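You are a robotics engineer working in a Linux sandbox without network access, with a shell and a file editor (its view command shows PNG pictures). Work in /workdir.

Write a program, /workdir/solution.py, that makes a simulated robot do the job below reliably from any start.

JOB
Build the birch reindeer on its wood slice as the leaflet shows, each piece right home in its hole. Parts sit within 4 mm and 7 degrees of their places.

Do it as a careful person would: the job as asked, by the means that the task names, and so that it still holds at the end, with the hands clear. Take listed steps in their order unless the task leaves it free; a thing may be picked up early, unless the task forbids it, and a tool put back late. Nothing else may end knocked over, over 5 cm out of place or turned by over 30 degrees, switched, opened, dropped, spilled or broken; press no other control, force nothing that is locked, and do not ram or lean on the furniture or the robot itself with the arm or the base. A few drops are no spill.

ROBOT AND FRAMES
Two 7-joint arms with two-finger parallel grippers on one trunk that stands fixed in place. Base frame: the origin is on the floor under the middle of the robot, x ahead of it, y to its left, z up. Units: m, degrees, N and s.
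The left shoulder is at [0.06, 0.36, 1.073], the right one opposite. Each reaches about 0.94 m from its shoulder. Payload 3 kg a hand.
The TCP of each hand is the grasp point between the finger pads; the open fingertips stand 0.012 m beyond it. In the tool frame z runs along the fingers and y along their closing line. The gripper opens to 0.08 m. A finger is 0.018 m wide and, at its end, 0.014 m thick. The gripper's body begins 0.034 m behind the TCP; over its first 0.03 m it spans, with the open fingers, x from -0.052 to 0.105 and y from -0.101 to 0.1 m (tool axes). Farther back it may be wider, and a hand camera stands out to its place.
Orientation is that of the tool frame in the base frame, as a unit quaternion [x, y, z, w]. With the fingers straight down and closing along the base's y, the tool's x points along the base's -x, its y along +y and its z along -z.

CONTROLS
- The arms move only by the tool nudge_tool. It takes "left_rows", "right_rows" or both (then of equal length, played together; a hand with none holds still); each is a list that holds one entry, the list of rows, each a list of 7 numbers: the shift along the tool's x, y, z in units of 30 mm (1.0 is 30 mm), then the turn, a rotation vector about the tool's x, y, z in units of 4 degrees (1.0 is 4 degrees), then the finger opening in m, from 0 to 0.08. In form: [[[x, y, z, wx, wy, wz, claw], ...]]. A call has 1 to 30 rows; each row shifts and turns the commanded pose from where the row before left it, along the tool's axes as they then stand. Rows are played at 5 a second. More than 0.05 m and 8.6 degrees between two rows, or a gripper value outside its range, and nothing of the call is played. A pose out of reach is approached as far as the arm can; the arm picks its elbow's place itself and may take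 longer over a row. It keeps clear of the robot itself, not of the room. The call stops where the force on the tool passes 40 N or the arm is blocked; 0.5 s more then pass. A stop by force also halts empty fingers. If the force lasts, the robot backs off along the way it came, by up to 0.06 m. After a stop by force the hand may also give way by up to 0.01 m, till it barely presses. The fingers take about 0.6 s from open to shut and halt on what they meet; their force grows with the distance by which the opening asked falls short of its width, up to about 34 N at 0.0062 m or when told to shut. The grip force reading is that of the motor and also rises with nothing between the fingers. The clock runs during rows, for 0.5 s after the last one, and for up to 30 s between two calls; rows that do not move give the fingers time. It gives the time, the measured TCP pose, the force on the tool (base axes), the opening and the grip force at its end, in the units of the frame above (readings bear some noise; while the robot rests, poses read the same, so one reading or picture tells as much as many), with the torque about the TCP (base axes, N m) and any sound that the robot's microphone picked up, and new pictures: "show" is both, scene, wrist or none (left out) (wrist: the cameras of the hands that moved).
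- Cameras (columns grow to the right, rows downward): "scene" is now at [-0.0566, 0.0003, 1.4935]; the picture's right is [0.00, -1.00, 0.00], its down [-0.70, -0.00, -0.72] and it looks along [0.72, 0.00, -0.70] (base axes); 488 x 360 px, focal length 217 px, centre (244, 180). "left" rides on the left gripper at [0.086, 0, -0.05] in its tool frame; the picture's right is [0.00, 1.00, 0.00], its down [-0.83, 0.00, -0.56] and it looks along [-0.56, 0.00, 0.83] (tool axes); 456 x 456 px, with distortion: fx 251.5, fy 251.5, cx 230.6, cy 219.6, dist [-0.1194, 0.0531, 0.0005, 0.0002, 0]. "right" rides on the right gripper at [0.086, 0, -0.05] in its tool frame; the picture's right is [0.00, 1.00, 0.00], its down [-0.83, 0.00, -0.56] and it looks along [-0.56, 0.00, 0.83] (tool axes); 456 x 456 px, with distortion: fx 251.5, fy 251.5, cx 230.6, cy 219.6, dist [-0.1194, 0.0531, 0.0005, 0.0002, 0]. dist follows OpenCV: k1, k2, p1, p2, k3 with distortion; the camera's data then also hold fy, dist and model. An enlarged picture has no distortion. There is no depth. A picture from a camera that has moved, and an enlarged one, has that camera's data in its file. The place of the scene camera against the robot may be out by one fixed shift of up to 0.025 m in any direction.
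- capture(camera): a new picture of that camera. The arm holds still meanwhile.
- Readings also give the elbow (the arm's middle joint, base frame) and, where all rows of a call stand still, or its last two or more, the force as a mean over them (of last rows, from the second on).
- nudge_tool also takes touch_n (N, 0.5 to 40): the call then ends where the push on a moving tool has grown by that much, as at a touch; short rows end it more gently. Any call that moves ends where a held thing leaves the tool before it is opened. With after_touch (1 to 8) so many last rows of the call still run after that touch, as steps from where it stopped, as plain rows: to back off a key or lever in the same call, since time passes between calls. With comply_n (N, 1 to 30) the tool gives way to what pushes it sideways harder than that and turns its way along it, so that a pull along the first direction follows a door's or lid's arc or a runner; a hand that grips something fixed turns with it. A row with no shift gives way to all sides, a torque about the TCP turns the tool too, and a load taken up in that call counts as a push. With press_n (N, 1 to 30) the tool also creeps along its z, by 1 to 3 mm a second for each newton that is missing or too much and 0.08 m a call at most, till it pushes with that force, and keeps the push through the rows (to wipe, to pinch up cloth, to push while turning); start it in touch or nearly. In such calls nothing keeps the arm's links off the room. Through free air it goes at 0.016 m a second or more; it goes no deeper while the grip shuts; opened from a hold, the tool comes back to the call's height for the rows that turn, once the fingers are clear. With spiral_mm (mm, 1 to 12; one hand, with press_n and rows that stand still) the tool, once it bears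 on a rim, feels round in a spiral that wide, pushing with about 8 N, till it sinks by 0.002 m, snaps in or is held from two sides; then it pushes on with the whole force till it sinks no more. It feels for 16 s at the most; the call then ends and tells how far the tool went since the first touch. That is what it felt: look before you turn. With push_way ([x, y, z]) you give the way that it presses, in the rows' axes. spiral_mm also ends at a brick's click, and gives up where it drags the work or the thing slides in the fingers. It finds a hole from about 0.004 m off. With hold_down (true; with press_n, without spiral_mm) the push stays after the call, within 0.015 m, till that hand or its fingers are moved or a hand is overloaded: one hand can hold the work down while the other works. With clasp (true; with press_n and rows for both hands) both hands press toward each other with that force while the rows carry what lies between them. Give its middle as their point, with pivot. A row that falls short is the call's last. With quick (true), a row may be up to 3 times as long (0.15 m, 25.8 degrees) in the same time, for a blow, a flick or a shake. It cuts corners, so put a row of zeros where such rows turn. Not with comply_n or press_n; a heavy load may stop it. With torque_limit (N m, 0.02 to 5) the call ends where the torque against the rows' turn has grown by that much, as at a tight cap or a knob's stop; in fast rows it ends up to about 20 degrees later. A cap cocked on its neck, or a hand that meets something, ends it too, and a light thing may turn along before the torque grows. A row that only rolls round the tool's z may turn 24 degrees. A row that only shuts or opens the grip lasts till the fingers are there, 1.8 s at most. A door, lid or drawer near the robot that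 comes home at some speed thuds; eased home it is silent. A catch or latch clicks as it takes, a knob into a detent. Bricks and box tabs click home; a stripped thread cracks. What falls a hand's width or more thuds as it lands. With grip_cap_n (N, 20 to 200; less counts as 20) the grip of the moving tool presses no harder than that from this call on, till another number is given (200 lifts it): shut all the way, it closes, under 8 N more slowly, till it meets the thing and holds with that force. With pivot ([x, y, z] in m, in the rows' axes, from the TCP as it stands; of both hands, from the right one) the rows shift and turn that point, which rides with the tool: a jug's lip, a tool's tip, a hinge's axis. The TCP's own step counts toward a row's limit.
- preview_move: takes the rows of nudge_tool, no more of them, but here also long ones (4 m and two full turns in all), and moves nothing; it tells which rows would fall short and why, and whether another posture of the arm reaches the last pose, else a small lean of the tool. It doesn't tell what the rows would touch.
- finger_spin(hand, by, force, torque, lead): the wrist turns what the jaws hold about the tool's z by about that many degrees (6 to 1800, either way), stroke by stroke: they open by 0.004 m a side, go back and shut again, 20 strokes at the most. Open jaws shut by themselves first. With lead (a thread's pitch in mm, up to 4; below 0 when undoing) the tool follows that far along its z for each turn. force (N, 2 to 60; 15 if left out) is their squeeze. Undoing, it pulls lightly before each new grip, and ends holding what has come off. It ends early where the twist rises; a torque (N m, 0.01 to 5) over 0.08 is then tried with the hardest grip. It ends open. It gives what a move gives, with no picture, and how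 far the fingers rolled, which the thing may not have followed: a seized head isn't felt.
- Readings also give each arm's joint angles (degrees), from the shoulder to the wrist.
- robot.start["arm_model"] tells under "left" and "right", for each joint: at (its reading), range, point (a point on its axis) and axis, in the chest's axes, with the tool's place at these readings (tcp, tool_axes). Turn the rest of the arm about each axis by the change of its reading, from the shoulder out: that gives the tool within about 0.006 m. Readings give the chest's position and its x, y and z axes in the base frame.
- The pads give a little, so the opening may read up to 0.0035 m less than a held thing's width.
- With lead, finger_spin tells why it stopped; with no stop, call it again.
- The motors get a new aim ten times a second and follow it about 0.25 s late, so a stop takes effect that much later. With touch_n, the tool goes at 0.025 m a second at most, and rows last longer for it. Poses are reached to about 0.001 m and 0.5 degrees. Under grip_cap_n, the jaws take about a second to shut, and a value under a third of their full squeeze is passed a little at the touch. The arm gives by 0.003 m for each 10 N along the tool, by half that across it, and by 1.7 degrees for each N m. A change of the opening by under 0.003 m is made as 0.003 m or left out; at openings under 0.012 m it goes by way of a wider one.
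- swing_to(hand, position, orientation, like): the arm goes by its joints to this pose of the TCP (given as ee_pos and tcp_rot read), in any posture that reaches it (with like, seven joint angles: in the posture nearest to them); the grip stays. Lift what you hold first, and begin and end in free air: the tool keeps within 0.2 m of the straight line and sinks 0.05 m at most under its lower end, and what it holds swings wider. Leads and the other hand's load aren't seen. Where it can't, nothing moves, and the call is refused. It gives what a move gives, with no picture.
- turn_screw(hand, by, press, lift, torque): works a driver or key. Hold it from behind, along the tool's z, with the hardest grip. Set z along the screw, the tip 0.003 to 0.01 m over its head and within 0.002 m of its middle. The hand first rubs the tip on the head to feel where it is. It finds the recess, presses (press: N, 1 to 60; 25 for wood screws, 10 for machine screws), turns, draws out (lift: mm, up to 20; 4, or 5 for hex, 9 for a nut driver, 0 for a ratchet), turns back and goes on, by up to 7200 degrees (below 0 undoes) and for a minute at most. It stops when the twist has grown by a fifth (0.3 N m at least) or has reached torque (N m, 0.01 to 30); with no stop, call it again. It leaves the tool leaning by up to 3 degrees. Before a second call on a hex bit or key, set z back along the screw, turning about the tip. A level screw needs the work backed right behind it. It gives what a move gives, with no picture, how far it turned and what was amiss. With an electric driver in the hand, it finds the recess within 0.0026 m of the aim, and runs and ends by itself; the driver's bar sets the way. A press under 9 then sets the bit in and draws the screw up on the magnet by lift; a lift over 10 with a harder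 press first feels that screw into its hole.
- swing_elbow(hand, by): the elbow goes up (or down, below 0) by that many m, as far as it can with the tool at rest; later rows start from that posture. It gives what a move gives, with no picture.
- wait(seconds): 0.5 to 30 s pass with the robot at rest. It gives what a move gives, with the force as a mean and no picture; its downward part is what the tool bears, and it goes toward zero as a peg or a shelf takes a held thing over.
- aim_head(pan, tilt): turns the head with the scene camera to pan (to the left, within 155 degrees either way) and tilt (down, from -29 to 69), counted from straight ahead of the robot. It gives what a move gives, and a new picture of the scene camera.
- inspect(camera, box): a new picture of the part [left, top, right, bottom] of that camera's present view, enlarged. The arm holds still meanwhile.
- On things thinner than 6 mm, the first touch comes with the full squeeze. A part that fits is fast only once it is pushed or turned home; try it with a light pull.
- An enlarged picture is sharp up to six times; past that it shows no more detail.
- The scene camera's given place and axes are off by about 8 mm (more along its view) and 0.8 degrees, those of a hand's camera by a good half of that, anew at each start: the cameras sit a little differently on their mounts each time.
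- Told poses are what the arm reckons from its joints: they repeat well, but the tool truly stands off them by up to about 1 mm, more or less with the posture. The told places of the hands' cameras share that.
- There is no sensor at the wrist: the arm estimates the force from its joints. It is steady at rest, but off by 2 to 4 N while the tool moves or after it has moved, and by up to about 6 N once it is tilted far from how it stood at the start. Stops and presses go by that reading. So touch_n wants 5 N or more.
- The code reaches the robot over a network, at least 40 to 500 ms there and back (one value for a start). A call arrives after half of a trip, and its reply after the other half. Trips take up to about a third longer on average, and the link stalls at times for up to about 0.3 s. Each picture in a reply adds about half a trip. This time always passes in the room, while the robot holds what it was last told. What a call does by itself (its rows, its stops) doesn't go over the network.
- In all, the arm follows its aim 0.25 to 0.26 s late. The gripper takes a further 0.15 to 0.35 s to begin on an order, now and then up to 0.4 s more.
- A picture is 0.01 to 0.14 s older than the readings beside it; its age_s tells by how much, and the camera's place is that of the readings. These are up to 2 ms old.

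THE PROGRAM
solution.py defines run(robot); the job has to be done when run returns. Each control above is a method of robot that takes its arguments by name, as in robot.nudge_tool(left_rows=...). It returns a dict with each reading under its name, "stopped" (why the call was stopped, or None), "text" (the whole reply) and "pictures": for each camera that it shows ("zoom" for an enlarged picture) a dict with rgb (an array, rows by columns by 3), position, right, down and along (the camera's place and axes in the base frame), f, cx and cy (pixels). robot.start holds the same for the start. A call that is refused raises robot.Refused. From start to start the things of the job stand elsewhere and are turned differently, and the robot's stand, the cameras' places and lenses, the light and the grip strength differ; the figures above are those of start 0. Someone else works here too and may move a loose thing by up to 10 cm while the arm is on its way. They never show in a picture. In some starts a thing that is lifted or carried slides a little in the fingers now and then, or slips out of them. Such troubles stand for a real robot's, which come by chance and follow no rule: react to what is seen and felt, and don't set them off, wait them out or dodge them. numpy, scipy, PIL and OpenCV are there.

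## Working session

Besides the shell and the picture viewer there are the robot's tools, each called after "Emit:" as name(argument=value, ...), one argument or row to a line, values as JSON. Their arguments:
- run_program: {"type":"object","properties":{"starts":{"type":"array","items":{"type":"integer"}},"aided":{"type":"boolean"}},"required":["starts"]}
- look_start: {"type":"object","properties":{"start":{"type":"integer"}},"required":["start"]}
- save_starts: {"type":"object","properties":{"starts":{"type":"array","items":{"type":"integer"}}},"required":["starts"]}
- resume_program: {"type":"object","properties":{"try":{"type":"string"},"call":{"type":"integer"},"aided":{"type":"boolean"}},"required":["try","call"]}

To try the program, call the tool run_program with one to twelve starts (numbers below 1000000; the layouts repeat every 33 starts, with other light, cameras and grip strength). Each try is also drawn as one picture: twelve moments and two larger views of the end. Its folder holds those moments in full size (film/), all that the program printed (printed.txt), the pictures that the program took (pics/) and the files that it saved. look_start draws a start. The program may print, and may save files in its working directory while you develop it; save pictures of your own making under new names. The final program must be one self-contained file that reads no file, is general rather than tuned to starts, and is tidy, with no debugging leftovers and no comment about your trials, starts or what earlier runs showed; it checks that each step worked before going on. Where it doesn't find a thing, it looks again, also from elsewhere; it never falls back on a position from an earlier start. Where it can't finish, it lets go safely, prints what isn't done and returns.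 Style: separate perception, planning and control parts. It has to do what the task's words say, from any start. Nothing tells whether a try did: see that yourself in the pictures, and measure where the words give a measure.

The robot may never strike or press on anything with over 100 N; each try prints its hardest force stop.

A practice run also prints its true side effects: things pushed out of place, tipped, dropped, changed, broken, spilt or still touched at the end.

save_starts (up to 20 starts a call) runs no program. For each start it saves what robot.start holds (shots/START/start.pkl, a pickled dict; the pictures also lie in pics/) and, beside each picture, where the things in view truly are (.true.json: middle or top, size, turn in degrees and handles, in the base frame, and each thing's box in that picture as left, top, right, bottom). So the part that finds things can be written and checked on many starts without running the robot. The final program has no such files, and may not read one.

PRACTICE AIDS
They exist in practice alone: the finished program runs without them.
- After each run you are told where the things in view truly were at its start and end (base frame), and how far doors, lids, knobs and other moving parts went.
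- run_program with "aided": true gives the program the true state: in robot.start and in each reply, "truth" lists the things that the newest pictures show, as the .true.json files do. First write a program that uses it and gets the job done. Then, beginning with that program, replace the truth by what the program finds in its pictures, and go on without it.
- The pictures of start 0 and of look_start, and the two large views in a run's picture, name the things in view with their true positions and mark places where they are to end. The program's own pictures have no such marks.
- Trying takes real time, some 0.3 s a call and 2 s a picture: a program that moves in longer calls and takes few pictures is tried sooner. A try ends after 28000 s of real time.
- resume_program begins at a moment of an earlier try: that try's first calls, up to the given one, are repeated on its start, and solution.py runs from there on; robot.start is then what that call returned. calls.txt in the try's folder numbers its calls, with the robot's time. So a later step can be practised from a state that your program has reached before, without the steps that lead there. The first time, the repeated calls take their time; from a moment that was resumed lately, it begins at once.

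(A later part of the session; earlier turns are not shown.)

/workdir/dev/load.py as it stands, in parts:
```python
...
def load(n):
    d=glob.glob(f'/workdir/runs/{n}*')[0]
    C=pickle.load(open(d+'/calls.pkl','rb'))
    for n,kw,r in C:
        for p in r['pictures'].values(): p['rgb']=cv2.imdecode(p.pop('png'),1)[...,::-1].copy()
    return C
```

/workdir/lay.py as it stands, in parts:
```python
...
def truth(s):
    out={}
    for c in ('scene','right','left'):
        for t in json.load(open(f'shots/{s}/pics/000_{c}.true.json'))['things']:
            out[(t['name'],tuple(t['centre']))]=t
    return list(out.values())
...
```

```bash
cd /workdir && cat dev/lib0.py dev/rec.py dev/kin_dev.py dev/e9.py dev/e8.py dev/tsurvey.py dev/col.py dev/load.py lay.py
```

```text
import numpy as np, cv2, pickle, time
from scipy.spatial.transform import Rotation as Rot
np.set_printoptions(precision=4, suppress=True, linewidth=150)
DOWN = np.diag([-1.0, 1.0, -1.0])
def rz(d): return Rot.from_euler('z', d, degrees=True).as_matrix()
def ry(d): return Rot.from_euler('y', d, degrees=True).as_matrix()
def rx(d): return Rot.from_euler('x', d, degrees=True).as_matrix()
def tool(yaw, pitch=0.0):
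    # pitch>0: fingers lean forward (away from camera side)
    return rz(yaw) @ ry(-pitch) @ DOWN
CAM_P = np.array([0.086, 0, -0.05]); CAM_A = np.array([-0.562, 0, 0.827])
class Bot:
    def __init__(s, robot):
        s.robot = robot; s.r = robot.start; s.cmd = {}; s.claw = {}
        s.truth = {}
        for h in ('left', 'right'):
            s.cmd[h] = s.pose(h); s.claw[h] = min(0.08, s.r[h + '_width'])
        s.log = []
        s.note(s.r)
    def note(s, r):
        if 'left_ee_pos' in r or 'right_ee_pos' in r:
            s.r = {**s.r, **r}
        if r.get('truth'):
            t = r['truth']
            s.last_truth = t
        return r
    def pose(s, h):
        return np.array(s.r[h + '_ee_pos']), Rot.from_quat(s.r[h + '_tcp_rot']).as_matrix()
    def rows(s, h, p, R, step=0.04, turn=8.0, claw=None, start=None):
        p0, R0 = start or s.cmd[h]
        rv = Rot.from_matrix(R0.T @ R).as_rotvec()
        n = int(max(1, np.ceil(np.linalg.norm(p - p0) / step), np.ceil(np.degrees(np.linalg.norm(rv)) / turn)))
        out = []; Rk = R0
        for k in range(n):
            out.append([*(Rk.T @ (p - p0) / n / 0.03), *(np.degrees(rv) / n / 4), s.claw[h] if claw is None else claw])
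            Rk = Rk @ Rot.from_rotvec(rv / n).as_matrix()
        return [[float(x) for x in r] for r in out]
    def move(s, h, p, R=None, step=0.04, turn=8.0, claw=None, **kw):
        p = np.array(p, float); R = s.cmd[h][1] if R is None else R
        if claw is not None: s.claw[h] = claw
        rows = s.rows(h, p, R, step, turn)
        while rows:
            r = s.note(s.robot.nudge_tool(**{h + '_rows': [rows[:30]]}, **kw)); rows = rows[30:]
            if r['stopped']:
                print('STOP', r['stopped']); s.cmd[h] = s.pose(h); return r
        s.cmd[h] = (p, R)
        return r
    def still(s, h, n=1, claw=None, **kw):
        if claw is not None: s.claw[h] = claw
        return s.note(s.robot.nudge_tool(**{h + '_rows': [[[0, 0, 0, 0, 0, 0, s.claw[h]]] * n]}, **kw))
    def view(s, h, target, dist, yaw, pitch):
        R = tool(yaw, pitch)
        p = np.array(target) - R @ (CAM_P + dist * CAM_A)
        return s.move(h, p, R)
    def zoom(s, h, half, c=(230, 220)):
        r = s.note(s.robot.inspect(camera=h, box=[c[0] - half, c[1] - half, c[0] + half, c[1] + half]))
        return r
    def err(s, h):
        p, R = s.pose(h); pc, Rc = s.cmd[h]
        return (p - pc) * 1000, np.degrees(Rot.from_matrix(R @ Rc.T).as_rotvec())
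def things(tr, name):
    if isinstance(tr, dict): tr = tr.get('things', tr)
    return [t for t in tr if t['name'] == name]
def Bot_go(s, h, p, R=None, fine=0, **kw):
    s.cmd[h] = s.pose(h)
    R = s.cmd[h][1] if R is None else R
    r = s.move(h, p, R, **kw)
    if 'reach' in r['text']: print('REACH', [l for l in r['text'].split('\n') if 'reach' in l])
    for _ in range(fine):
        s.cmd[h] = s.pose(h); r = s.move(h, p, R)
    return r
Bot.go = Bot_go
def Bot_show(s, h, tag, ref=(0, 0, 0)):
    r = s.r
    extra = [l for l in r['text'].split('\n') if not l.startswith(('t:', 'left_', 'right_', 'chest', 'head', 'left joints', 'right joints'))]
    print(tag, 't', r['t'], 'p', np.round((np.array(r[h + '_ee_pos']) - ref) * 1000, 1), 'F', r[h + '_ft_force'], 'w', r[h + '_width'], r[h + '_grip_force'], extra)
Bot.show = Bot_show
def Bot_swing(b, h, p, R, **kw):
    r = b.note(b.robot.swing_to(hand=h, position=[float(x) for x in p], orientation=[float(x) for x in Rot.from_matrix(R).as_quat()], **kw))
    b.cmd[h] = (np.array(p), R)
Bot.swing = Bot_swing
def tr_of(b, name):
    return [(t['centre'], t['yaw'], t['tilt'], t['foot_top_z']) for t in things(b.last_truth, name)]

class Rec:
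    """Development only: records every call."""
    def __init__(s, robot):
        s._r = robot; s.start = robot.start; s.Refused = robot.Refused; s.calls = [('start', {}, s._slim(robot.start))]
    def _slim(s, r):
        o = {k: v for k, v in r.items() if k not in ('pictures', 'arm_model')}
        o['pictures'] = {c: {**{k: v for k, v in p.items() if k != 'rgb'}, 'png': cv2.imencode('.jpg', p['rgb'][..., ::-1], [cv2.IMWRITE_JPEG_QUALITY, 97, cv2.IMWRITE_JPEG_SAMPLING_FACTOR, cv2.IMWRITE_JPEG_SAMPLING_FACTOR_444])[1]} for c, p in (r.get('pictures') or {}).items()}
        return o
    def __getattr__(s, n):
        f = getattr(s._r, n)
        def g(**kw):
            r = f(**kw); s.calls.append((n, kw, s._slim(r))); return r
        return g
    def save(s):
        pickle.dump(s.calls, open('calls.pkl', 'wb'))
_run = run
def run(robot):
    rec = Rec(robot)
    try: _run(rec)
    finally: rec.save()
class Arm:
    """Kinematics of one arm, from the robot's own description of it."""

    def __init__(self, start, hand):
        model = start["arm_model"][hand]
        chest = frame(np.array(start["chest axes"]).T, start["chest position"])
        self.zero = np.radians(model["at"])
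        self.limits = np.radians(model["range"]).T
        self.points = apply(chest, model["point"])
        self.axes = unit(np.array(model["axis"]) @ chest[:3, :3].T)
        self.tool = chest @ frame(Rotation.from_matrix(np.array(model["tool_axes"]).T).as_matrix(), model["tcp"])
        self.shoulder = self.points[0]
        self.cross = np.array([np.cross(np.eye(3), a) for a in self.axes])

    def forward(self, q):
        """Tool poses, joint points and joint axes for rows of joint angles."""
        n = len(q)
        rotation, position = np.tile(np.eye(3), (n, 1, 1)), np.zeros((n, 3))
        points, axes = np.zeros((2, n, 7, 3))
        for j, k in enumerate(self.cross):
            points[:, j], axes[:, j] = rotation @ self.points[j] + position, rotation @ self.axes[j]
            angle = (q[:, j] - self.zero[j])[:, None, None]
            rotation = rotation @ (np.eye(3) + np.sin(angle) * k + (1 - np.cos(angle)) * (k @ k))
            position = points[:, j] - rotation @ self.points[j]
        poses = np.tile(np.eye(4), (n, 1, 1))
        poses[:, :3, :3], poses[:, :3, 3] = rotation, position
        return poses @ self.tool, points, axes

    def solve(self, goals, seed=None, rounds=40):
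        q = np.tile(self.zero if seed is None else seed, (len(goals), 1))
        for _ in range(rounds):
            poses, points, axes = self.forward(q)
            turn_error = Rotation.from_matrix(goals[:, :3, :3] @ poses[:, :3, :3].transpose(0, 2, 1)).as_rotvec()
            error = np.concatenate([goals[:, :3, 3] - poses[:, :3, 3], 0.2 * turn_error], 1)
            jac = np.concatenate([np.cross(axes, poses[:, None, :3, 3] - points), 0.2 * axes], 2)
            step = (jac @ np.linalg.solve(jac.transpose(0, 2, 1) @ jac + 1e-4 * np.eye(6), error[..., None]))[..., 0]
            step /= np.maximum(1, np.abs(step).max(1, keepdims=True) / 0.4)
            q = np.clip(q + step, *self.limits)
        return q, np.linalg.norm(error, axis=1)
def run(robot):
    b = Bot(robot)
    def both(goals):
        rows = {}
        for h, (p, R) in goals.items():
            b.cmd[h] = b.pose(h); rows[h] = b.rows(h, np.array(p), R, 0.045, 8.0)
        n = max(map(len, rows.values())) + 3
        for h in rows: rows[h] += [[0, 0, 0, 0, 0, 0, 0.08]] * (n - len(rows[h]))
        for k in range(0, n, 30):
            r = b.note(robot.nudge_tool(**{h + '_rows': [v[k:k + 30]] for h, v in rows.items()}))
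            if r['stopped'] or 'reach' in r['text']: print(r['text'][-300:])
    def station(x, y, yaw, pitch):
        R = tool(yaw, pitch); return np.array([x, y, 1.13]) - R @ CAM_P, R
    both({h: (b.pose(h)[0] * [1, 1, 0] + [0, 0, 1.06], b.pose(h)[1]) for h in ('left', 'right')})
    L = [(0.62, 0.44, 0, -18), (0.62, 0.24, 0, -18), None, (0.80, 0.44, -150, -16), (0.80, 0.24, -180, -16), (0.80, 0.05, -180, -20)]
    Rr = [(0.62, -0.33, 0, -18), (0.62, -0.14, 0, -18), (0.62, 0.05, 0, -18), (0.80, -0.14, 180, -16), (0.80, -0.33, 150, -16), None]
    for k, (l, r) in enumerate(zip(L, Rr)):
        g = {}
        if k == 3: both({'left': station(0.65, 0.44, -90, -10), 'right': station(0.65, -0.3, 90, -10)})
        g['left'] = station(*(l or (0.58, 0.44, 0, -18)))
        if r: g['right'] = station(*r)
        both(g)
        for h, s in (('left', l), ('right', r)):
            if s: b.note(robot.inspect(camera=h, box=[58, 0, 398, 340]))
def T_(p, R=np.eye(3)):
    T = np.eye(4); T[:3, :3] = R; T[:3, 3] = p; return T
def run(robot):
    b = Bot(robot)
    def go(h, T, dz=0, **kw): return b.go(h, T[:3, 3] + [0, 0, dz], T[:3, :3], **kw)
    def shot(h, T, dist, yaw, pitch, size, off=0):
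        R = tool(yaw, pitch); p = np.array(T) - R @ (CAM_P + dist * (ry(off) @ CAM_A))
        b.go(h, p, R); b.still(h, 4); aim(h, T, size)
    def aim(h, T, size):
        p, R = b.pose(h); q = R.T @ (np.array(T) - p) - CAM_P
        z = q @ CAM_A; u = 230 + 251 * q[1] / z; v = 220 + 251 * (q @ [-0.827, 0, -0.562]) / z
        k = max(38, int(251 * size / z)); b.note(robot.inspect(camera=h, box=[int(max(0,u - k)), int(max(0,v - k)), int(min(456,u + k)), int(min(456,v + k))]))
    def pick(h, G, w, up=0.1):
        b.go(h, b.pose(h)[0] * [1, 1, 0] + [0, 0, 1.04], claw=w)
        go(h, G, 1.04 - G[2, 3]); go(h, G, 0.05); b.still(h, 3); go(h, G, 0.0, step=0.015); b.still(h, 3); go(h, G)
        b.still(h, 1, claw=0.0); b.show(h, 'shut', G[:3, 3]); b.move(h, b.cmd[h][0] + [0, 0, 0.03], step=0.01); go(h, G, 1.04 - G[2, 3])
    def mate(h, G, tip, name, w, look=None, depth=0.022, size=0.035, way=np.array([0, 0, -1.]), most=8):
        # G: tool pose at which the tip is at the mouth
        A = G.copy(); A[:3, 3] -= way * 0.04; go(h, A, max(0, 1.04 - A[2, 3])); go(h, A)
        A[:3, 3] += way * 0.035; go(h, A, step=0.015); b.still(h, 7); go(h, A); b.still(h, 7); b.show(h, 'above', G[:3, 3])
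        aim(h, tip, size); print(tr_of(b, name))
        if look: shot(look[0], tip, *look[1:], size)
        b.move(h, b.cmd[h][0] + way * 0.009, step=0.0015); b.show(h, 'in', G[:3, 3])
        for k in range(most):
            if (b.cmd[h][0] - b.pose(h)[0]) @ way > 0.002: break
            b.move(h, b.cmd[h][0] + way * 0.003, step=0.0015)
        b.show(h, 'in', G[:3, 3]); print('cmd', (b.cmd[h][0] - G[:3, 3]) * 1000)
        if (b.pose(h)[0] - G[:3, 3]) @ way < 0.006: raise RuntimeError('jam')
        b.move(h, b.cmd[h][0] - way * 0.002)
        aim(h, tip, size); print(tr_of(b, name))
        b.still(h, 1, claw=w); b.show(h, 'open', G[:3, 3])
        p, R = b.pose(h); b.go(h, p - R[:, 2] * 0.05, step=0.015)
        aim(h, tip, size * 1.5); print(tr_of(b, name))
        if look: aim(look[0], tip, size)
    def park(h): 
        b.go(h, b.pose(h)[0] * [1, 1, 0] + [0, 0, 1.08]); b.go(h, [0.55, 0.36 if h == 'left' else -0.36, 1.08], tool(0))
    park('left')
    g = T_([0.008, 0, 0.028], tool(0)); A = T_([0.7254, -0.1925, 0.7605], rz(-8.3))
    pick('right', A @ g, 0.03)
    b.go('right', [0.62, -0.05, 0.98], tool(-10)); b.still('right', 4)
    for a in [(0.25, -100, 45), (0.25, -60, 45)]:
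        shot('left', [0.62, -0.05, 0.965], *a, 0.045); shot('left', [0.612, -0.05, 0.94], *a, 0.01)
    aim('right', [0.612, -0.05, 0.955], 0.03)
    park('left')
    mate('right', A @ T_([0, 0, 0.0155]) @ g, A[:3, 3], 'brown antler', 0.03, size=0.03)
    g = T_([0, 0, 0], tool(10, 25))
    pick('right', T_([0.8235, -0.1557, 0.7665]) @ g, 0.04)
    b.go('right', [0.62, -0.05, 0.98], tool(-10, 25)); b.still('right', 4)
    shot('left', [0.62, -0.05, 0.965], 0.2, -100, 45, 0.01)
    aim('right', [0.62, -0.05, 0.965], 0.025)
    park('right')
    h = 'left'; R = tool(-4)
    b.go(h, [0.6824, 0.0236, 0.9], R, claw=0.07); b.go(h, [0.6824, 0.0236, 0.782], R, step=0.02); b.still(h, 3); b.show(h, 'over')
    for k in range(7):
        b.move(h, b.cmd[h][0] - [0, 0, 0.002]); b.show(h, 'down')
    b.move(h, b.cmd[h][0] + [-0.03, 0, 0], step=0.005); b.show(h, 'drag')
    b.note(robot.capture(camera=h)); print(tr_of(b, 'small birch slice'))
    b.move(h, b.cmd[h][0], tool(26), turn=3); b.show(h, 'turn')
    b.note(robot.capture(camera=h)); print(tr_of(b, 'small birch slice'))
    b.move(h, b.cmd[h][0] + [0, 0, 0.05])
import sys,time; sys.path.insert(0,'dev'); sys.path.insert(0,'.')
from col import survey_data,RUNS,MOUNT
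from prog import *
import prog
NAMES={'small birch slice':SLICE,'thin birch leg':LEG,'reindeer body':BODY,'thick birch neck':NECK,'red collar ring':COLLAR,'reindeer head':HEAD,'brown antler':ANTLER,'red nose':NOSE,'white pompom tail':TAIL,'antler block':ANTLER_BLOCK,'leg block':LEG_BLOCK}
def mkview(p,T,h,mount,opening=0.08): return View(p['rgb'].astype('f4'),p['f'],np.array([p['cx'],p['cy']])-0.5,h,T,opening,mount)
def true_things(tr):
    out=[]
    for t in tr:
        k=NAMES.get(t['name'])
        if k is None: continue
        P=shift(*t['centre'][:2],0.74)@turn(Z,t['yaw']+(0 if k is ANTLER else 180))@k.rests[0]
        if k is ANTLER: P=P@at_mm(-16.8)
        if not any(o.kind is k and np.linalg.norm(o.position-P[:3,3])<0.01 for o in out): out.append(Thing(k,P))
    return out
def pseudo_calibrate(V,TT):
    # mounts from truth, by maximising template scores
    mounts={}
    for h in HANDS:
        vs=[mkview(p,T,hh,CAMERA_MOUNT) for p,T,hh in V if hh==h]; S=Survey(vs,0.74)
        S.shares=[np.stack([cv2.GaussianBlur(c,(0,0),2) for c in s]) for s in S.shares]
        pts={}
        for t in TT:
            if t.kind is ANTLER: continue
            tp=template_of(t.kind,0); pts.setdefault(t.kind.colour,[[],[]]); pts[t.kind.colour][0].append(apply(t.pose,tp.inside)); pts[t.kind.colour][1].append(apply(t.pose,tp.outside))
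        pts={c:[np.concatenate(a) for a in v] for c,v in pts.items()}
        def f(x):
            for v in vs: v.mount=twisted(CAMERA_MOUNT,x*[.004,.004,.004,.008,.008,.008])
            return -sum(np.nansum(S.sample(a,c)[0]-0.5)-np.nansum(S.sample(b,c)[0]-0.5) for c,(a,b) in pts.items())
        rng=np.random.default_rng(0); x=np.zeros(6); b=f(x)
        for i in range(500):
            y=x+rng.normal(size=6)*0.6*(1-i/520)**2; v=f(y)
            if v<b: x,b=y,v
        f(x); mounts[h]=vs[0].mount
    return mounts
if __name__=='__main__':
  import pickle,os
  MO=pickle.load(open('dev/mounts.pkl','rb')) if os.path.exists('dev/mounts.pkl') else {}
  for name in (RUNS if len(sys.argv)<2 else [r for r in RUNS if r[-2:] in sys.argv[1:]]):
    V,tr=survey_data(name); TT=true_things(tr)
    if name not in MO: MO[name]=pseudo_calibrate(V,TT); pickle.dump(MO,open('dev/mounts.pkl','wb'))
    t0=time.time(); S=Survey([mkview(p,T,h,MO[name][h]) for p,T,h in V],0.74)
    F=S.find({k:k.count for k in KINDS},[]); t1=time.time(); cl=S.clutter(F); t2=time.time()
    o=[]
    for t in TT:
        c=[f for f in F if f.kind is t.kind]
        if not c: o.append(t.kind.name+' MISSING'); continue
        f=min(c,key=lambda f:np.linalg.norm(f.position-t.position)); d,a=gap(f.pose,t.pose)
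        if t.kind.spins: a=angle_between(f.pose[:3,2],Z)
        if t.kind in(SLICE,LEG_BLOCK,ANTLER_BLOCK): a=min(a,180-a)
        sc=S.score(template_of(t.kind,0),f.pose[None])[0]
        if d>0.003 or a>5 or sc<0.66: o.append(f"{t.kind.name} {d*1000:.1f}/{a:.0f} s{sc:.2f}")
    print(name[4:],f"{t1-t0:.1f}s {t2-t1:.1f}s",len(cl),' | '.join(o))
import sys; sys.path.insert(0,'dev')
from meas_antler import *
import glob,os
def survey_data(name):
    C=load(name); V=[]; tr={}
    for n,kw,r in C:
        if 'left_ee_pos' in r: last=r
        for t in r.get('truth') or []: tr[(t['name'],tuple(np.round(t['centre'],2)))]=t
        if n=='inspect':
            h=kw['camera']; V.append((r['pictures']['zoom'],frame(Rot.from_quat(last[h+'_tcp_rot']).as_matrix(),last[h+'_ee_pos']),h))
    return V,list(tr.values())
RUNS=sorted(os.path.basename(d) for d in glob.glob('runs/01[45]_*'))
if __name__=='__main__':
  tiles=[]
  for name in RUNS:
    V,tr=survey_data(name)
    row=[]
    for k in (4,7):
        im=V[k][0]['rgb']; f=cv2.GaussianBlur(im.astype('f4'),(0,0),0.8)+4
        L=np.log(f); a=L[...,0]-L[...,2]; b=L[...,1]-0.5*(L[...,0]+L[...,2])
        row.append(cv2.resize(im,(260,260),interpolation=cv2.INTER_AREA))
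    tiles.append(row[0])
    out=[]
    for nm,off in (('small birch slice',(0.0,0.03,0.012)),('reindeer body',(0,0,0.012)),('thick birch neck',(0,0,0)),('white pompom tail',(0,0,0.01)),('red nose',(0,0,0.008)),('antler block',(0,0,0.01)),('table',0)):
        S=[]
        for p,T,h in V:
            f=cv2.GaussianBlur(p['rgb'].astype('f4'),(0,0),1.0)+4
            L=np.log(f); ab=np.stack([L[...,0]-L[...,2],L[...,1]-0.5*(L[...,0]+L[...,2]),L.mean(-1)],-1)
            tab=np.median(ab[ab[...,0]<np.percentile(ab[...,0],50)],0)
            if nm=='table': S.append(tab); continue
            t=[t for t in tr if t['name']==nm]
            if not t: continue
            Q=apply(inverse(T@M),np.array(t[0]['centre'])+off); u,v=(Q[:2]/Q[2]*p['f']+[p['cx'],p['cy']]).astype(int)
            if 20<u<436 and 20<v<380:
                w=ab[v-8:v+9,u-8:u+9].reshape(-1,3); w=w[w[:,0]>np.percentile(w[:,0],70)]
                S.append(np.median(w,0)-[0,0,tab[2]])
        S=np.array(S); out.append(f"{nm.split()[-1]} {S[:,0].min():.2f}..{S[:,0].max():.2f} {np.median(S[:,1]):.2f} L{np.median(S[:,2]):.1f}" if len(S) else '')
    print(name[4:],' | '.join(out))
  cv2.imwrite('pics/m1.png',np.vstack([np.hstack(tiles[:6]),np.hstack(tiles[6:12])])[...,::-1])
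import pickle, cv2, numpy as np, glob
from scipy.spatial.transform import Rotation as Rot
np.set_printoptions(precision=4, suppress=True, linewidth=170)
def load(n):
    d=glob.glob(f'/workdir/runs/{n}*')[0]
    C=pickle.load(open(d+'/calls.pkl','rb'))
    for n,kw,r in C:
        for p in r['pictures'].values(): p['rgb']=cv2.imdecode(p.pop('png'),1)[...,::-1].copy()
    return C
import json,glob,collections,numpy as np,pickle
def truth(s):
    out={}
    for c in ('scene','right','left'):
        for t in json.load(open(f'shots/{s}/pics/000_{c}.true.json'))['things']:
            out[(t['name'],tuple(t['centre']))]=t
    return list(out.values())
if __name__=='__main__':
    by=collections.defaultdict(list)
    for s in range(33):
        for t in truth(s): by[t['name']].append((s,t))
    for n,l in by.items():
        c=np.array([t['centre'] for s,t in l]); sz=np.array([t['size'] for s,t in l]); 
        print(n,len(l),'min',c.min(0),'max',c.max(0),'size',sz.min(0),sz.max(0),'tilt',max(t['tilt'] for s,t in l), 'z', np.array([t['foot_top_z'] for s,t in l]).min(0), np.array([t['foot_top_z'] for s,t in l]).max(0))
    for n in ['small birch slice','reindeer body','reindeer head','leg block','antler block']:
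        print(n,[ (s,round(t['centre'][0],2),round(t['centre'][1],2),int(t['yaw'])) for s,t in by[n]])
    print(set(k for n,l in by.items() for s,t in l for k in t))
```

View /workdir/start0/pics/000_scene.png

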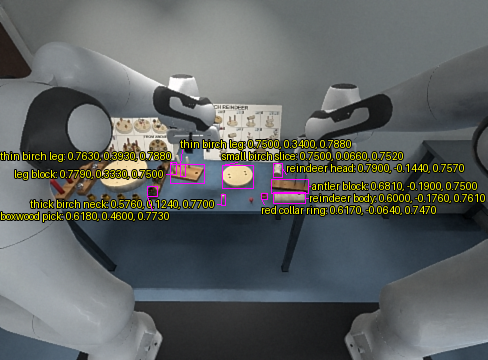

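```bash
cd /workdir && ls pics runs && python - <<'E'
import pickle,json
s=pickle.load(open('shots/0/start.pkl','rb'))
print(s.keys())
print(json.dumps(s['arm_model'],default=lambda o:o.tolist())[:2500])
print(s['text'][:1500])
from lay import truth
for t in truth(0): print(t)
E
```

```text
pics:
lay.png
m.png
m1.png
m2.png
m3.png
m4.png

runs:
002_start1
004_start1
005_start1
006_start20
007_start20
008_start20
009_start20
010_start20
011_start20
012_start20
013_start20
014_start33
014_start34
015_start37
015_start38
015_start42
015_start46
015_start49
015_start53
015_start59
015_start60
015_start61
015_start62
dict_keys(['stopped', 'text', 't', 'left_ee_pos', 'left_tcp_rot', 'left_ft_force', 'left_wrist_torque', 'left_width', 'left_grip_force', 'left_joint angles', 'left_elbow', 'right_ee_pos', 'right_tcp_rot', 'right_ft_force', 'right_wrist_torque', 'right_width', 'right_grip_force', 'right_joint angles', 'right_elbow', 'chest position', 'chest axes', 'head pan, tilt', 'pictures', 'arm_model'])
{"left": {"at": [8.37, 14.22, 5.1, 111.4, -1.58, 54.49, 14.19], "range": [[-164.0, 164.0], [-99.0, 99.0], [-164.0, 164.0], [6.0, 174.0], [-164.0, 164.0], [-33.0, 179.0], [-209.0, 119.0]], "point": [[0.06, 0.36, 0.0], [0.06, 0.36, 0.0], [0.1368, 0.3487, 0.3063], [0.2146, 0.3299, 0.2861], [0.5644, 0.2436, 0.1299], [0.5644, 0.2436, 0.1299], [0.6496, 0.222, 0.0228]], "axis": [[0.0, 0.0, -1.0], [0.1455, 0.9894, 0.0], [-0.2431, 0.0358, -0.9693], [0.2302, 0.9729, -0.0218], [-0.7886, 0.1997, 0.5816], [0.2458, 0.9693, 0.0005], [0.0008, -0.0008, 1.0]], "slides": [false, false, false, false, false, false, false], "tcp": [0.6495, 0.2221, -0.0772], "tool_axes": [[-1.0, 0.0007, 0.0008], [0.0007, 1.0, 0.0008], [-0.0008, 0.0008, -1.0]]}, "right": {"at": [7.45, -2.4, 4.66, 132.59, 0.24, 49.8,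 11.89], "range": [[-164.0, 164.0], [-99.0, 99.0], [-164.0, 164.0], [6.0, 174.0], [-164.0, 164.0], [-33.0, 179.0], [-209.0, 119.0]], "point": [[0.06, -0.36, 0.0], [0.06, -0.36, 0.0], [0.0469, -0.3617, 0.3157], [0.1275, -0.3444, 0.3192], [0.4665, -0.2724, 0.1343], [0.4665, -0.2724, 0.1343], [0.5526, -0.2542, 0.0274]], "axis": [[0.0, 0.0, 1.0], [-0.1297, 0.9916, 0.0], [-0.0415, -0.0054, 0.9991], [-0.2097, 0.9778, -0.0034], [0.7473, 0.158, -0.6454], [-0.207, 0.9783, -0.0002], [0.0002, -0.0001, -1.0]], "slides": [false, false, false, false, false, false, false], "tcp": [0.5526, -0.2542, -0.0726], "tool_axes": [[-1.0, -0.001, -0.0001], [-0.001, 1.0, -0.0001], [0.0002, -0.0001, -1.0]]}}
t: 0.0
left_ee_pos: [0.6495, 0.2224, 0.9959]
left_tcp_rot: [0.0, 1.0, 0.0, 0.0]
left_ft_force: [0.0, 0.0, 0.0]
left_wrist_torque: [0.0, 0.0, 0.0]
left_width: 0.08
left_grip_force: 0.1
left_joint angles: [8.4, 14.2, 5.1, 111.4, -1.6, 54.5, 14.2]
left_elbow: [0.214, 0.33, 1.3591]
right_ee_pos: [0.5529, -0.2539, 1.0003]
right_tcp_rot: [-0.001, 1.0, 0.0, 0.0]
right_ft_force: [0.0, 0.0, 0.0]
right_wrist_torque: [0.0, 0.0, 0.0]
right_width: 0.08
right_grip_force: 0.1
right_joint angles: [7.5, -2.4, 4.7, 132.6, 0.2, 49.8, 11.9]
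right_elbow: [0.1279, -0.3439, 1.3919]
chest position: [0.0, 0.0, 1.073]
chest axes: [[1.0, 0.0004, 0.0], [-0.0004, 1.0, 0.0], [0.0, 0.0, 1.0]]
head pan, tilt: [0.2, 44.1]
{'name': 'small birch slice', 'centre': [0.75, 0.066, 0.752], 'size': [0.156, 0.156, 0.024], 'yaw': 105.0, 'tilt': 0, 'foot_top_z': [0.74, 0.764], 'box': [58, 154, 174, 259]}
{'name': 'thin birch leg', 'centre': [0.763, 0.393, 0.788], 'size': [0.012, 0.012, 0.085], 'yaw': -104.0, 'tilt': 0, 'foot_top_z': [0.746, 0.831], 'box': [345, 217, 378, 258]}
{'name': 'thin birch leg', 'centre': [0.822, 0.379, 0.788], 'size': [0.012, 0.012, 0.085], 'yaw': -104.0, 'tilt': 0, 'foot_top_z': [0.746, 0.831], 'box': [326, 249, 353, 291]}
{'name': 'thin birch leg', 'centre': [0.75, 0.34, 0.788], 'size': [0.012, 0.012, 0.085], 'yaw': -104.0, 'tilt': 0, 'foot_top_z': [0.746, 0.831], 'box': [310, 209, 338, 251]}
{'name': 'thin birch leg', 'centre': [0.808, 0.325, 0.788], 'size': [0.012, 0.012, 0.085], 'yaw': -104.0, 'tilt': 0, 'foot_top_z': [0.746, 0.831], 'box': [293, 243, 316, 285]}
{'name': 'reindeer body', 'centre': [0.6, -0.176, 0.761], 'size': [0.135, 0.051, 0.043], 'yaw': 91.0, 'tilt': 0, 'foot_top_z': [0.74, 0.783]}
{'name': 'thick birch neck', 'centre': [0.576, 0.124, 0.77], 'size': [0.016, 0.016, 0.06], 'yaw': 6.0, 'tilt': 0, 'foot_top_z': [0.74, 0.8], 'box': [108, 60, 145, 82]}
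{'name': 'red collar ring', 'centre': [0.617, -0.064, 0.747], 'size': [0.03, 0.03, 0.014], 'yaw': 64.0, 'tilt': 0, 'foot_top_z': [0.74, 0.754], 'box': [-7, 103, 2, 126]}
{'name': 'reindeer head', 'centre': [0.79, -0.144, 0.757], 'size': [0.072, 0.039, 0.034], 'yaw': -11.0, 'tilt': 0, 'foot_top_z': [0.74, 0.774], 'box': [-7, 211, 16, 261]}
{'name': 'brown antler', 'centre': [0.687, -0.264, 0.781], 'size': [0.042, 0.004, 0.072], 'yaw': -9.0, 'tilt': 1, 'foot_top_z': [0.744, 0.817]}
{'name': 'brown antler', 'centre': [0.694, -0.22, 0.781], 'size': [0.042, 0.004, 0.072], 'yaw': -9.0, 'tilt': 1, 'foot_top_z': [0.744, 0.817]}
{'name': 'red nose', 'centre': [0.577, -0.003, 0.758], 'size': [0.02, 0.02, 0.036], 'yaw': -84.0, 'tilt': 0, 'foot_top_z': [0.74, 0.777], 'box': [-8, 61, 24, 85]}
{'name': 'white pompom tail', 'centre': [0.77, -0.218, 0.76], 'size': [0.022, 0.022, 0.041], 'yaw': 170.0, 'tilt': 0, 'foot_top_z': [0.74, 0.781]}
{'name': 'antler block', 'centre': [0.681, -0.19, 0.75], 'size': [0.05, 0.176, 0.02], 'yaw': -9.0, 'tilt': 0, 'foot_top_z': [0.74, 0.76], 'box': [-7, 179, -2, 192]}
{'name': 'leg block', 'centre': [0.779, 0.333, 0.75], 'size': [0.15, 0.095, 0.02], 'yaw': -104.0, 'tilt': 0, 'foot_top_z': [0.74, 0.76], 'box': [246, 184, 367, 262]}
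{'name': 'boxwood pick', 'centre': [0.618, 0.46, 0.773], 'size': [0.044, 0.042, 0.055], 'yaw': -90.0, 'tilt': 0, 'foot_top_z': [0.746, 0.801], 'box': [425, 94, 469, 142]}
```

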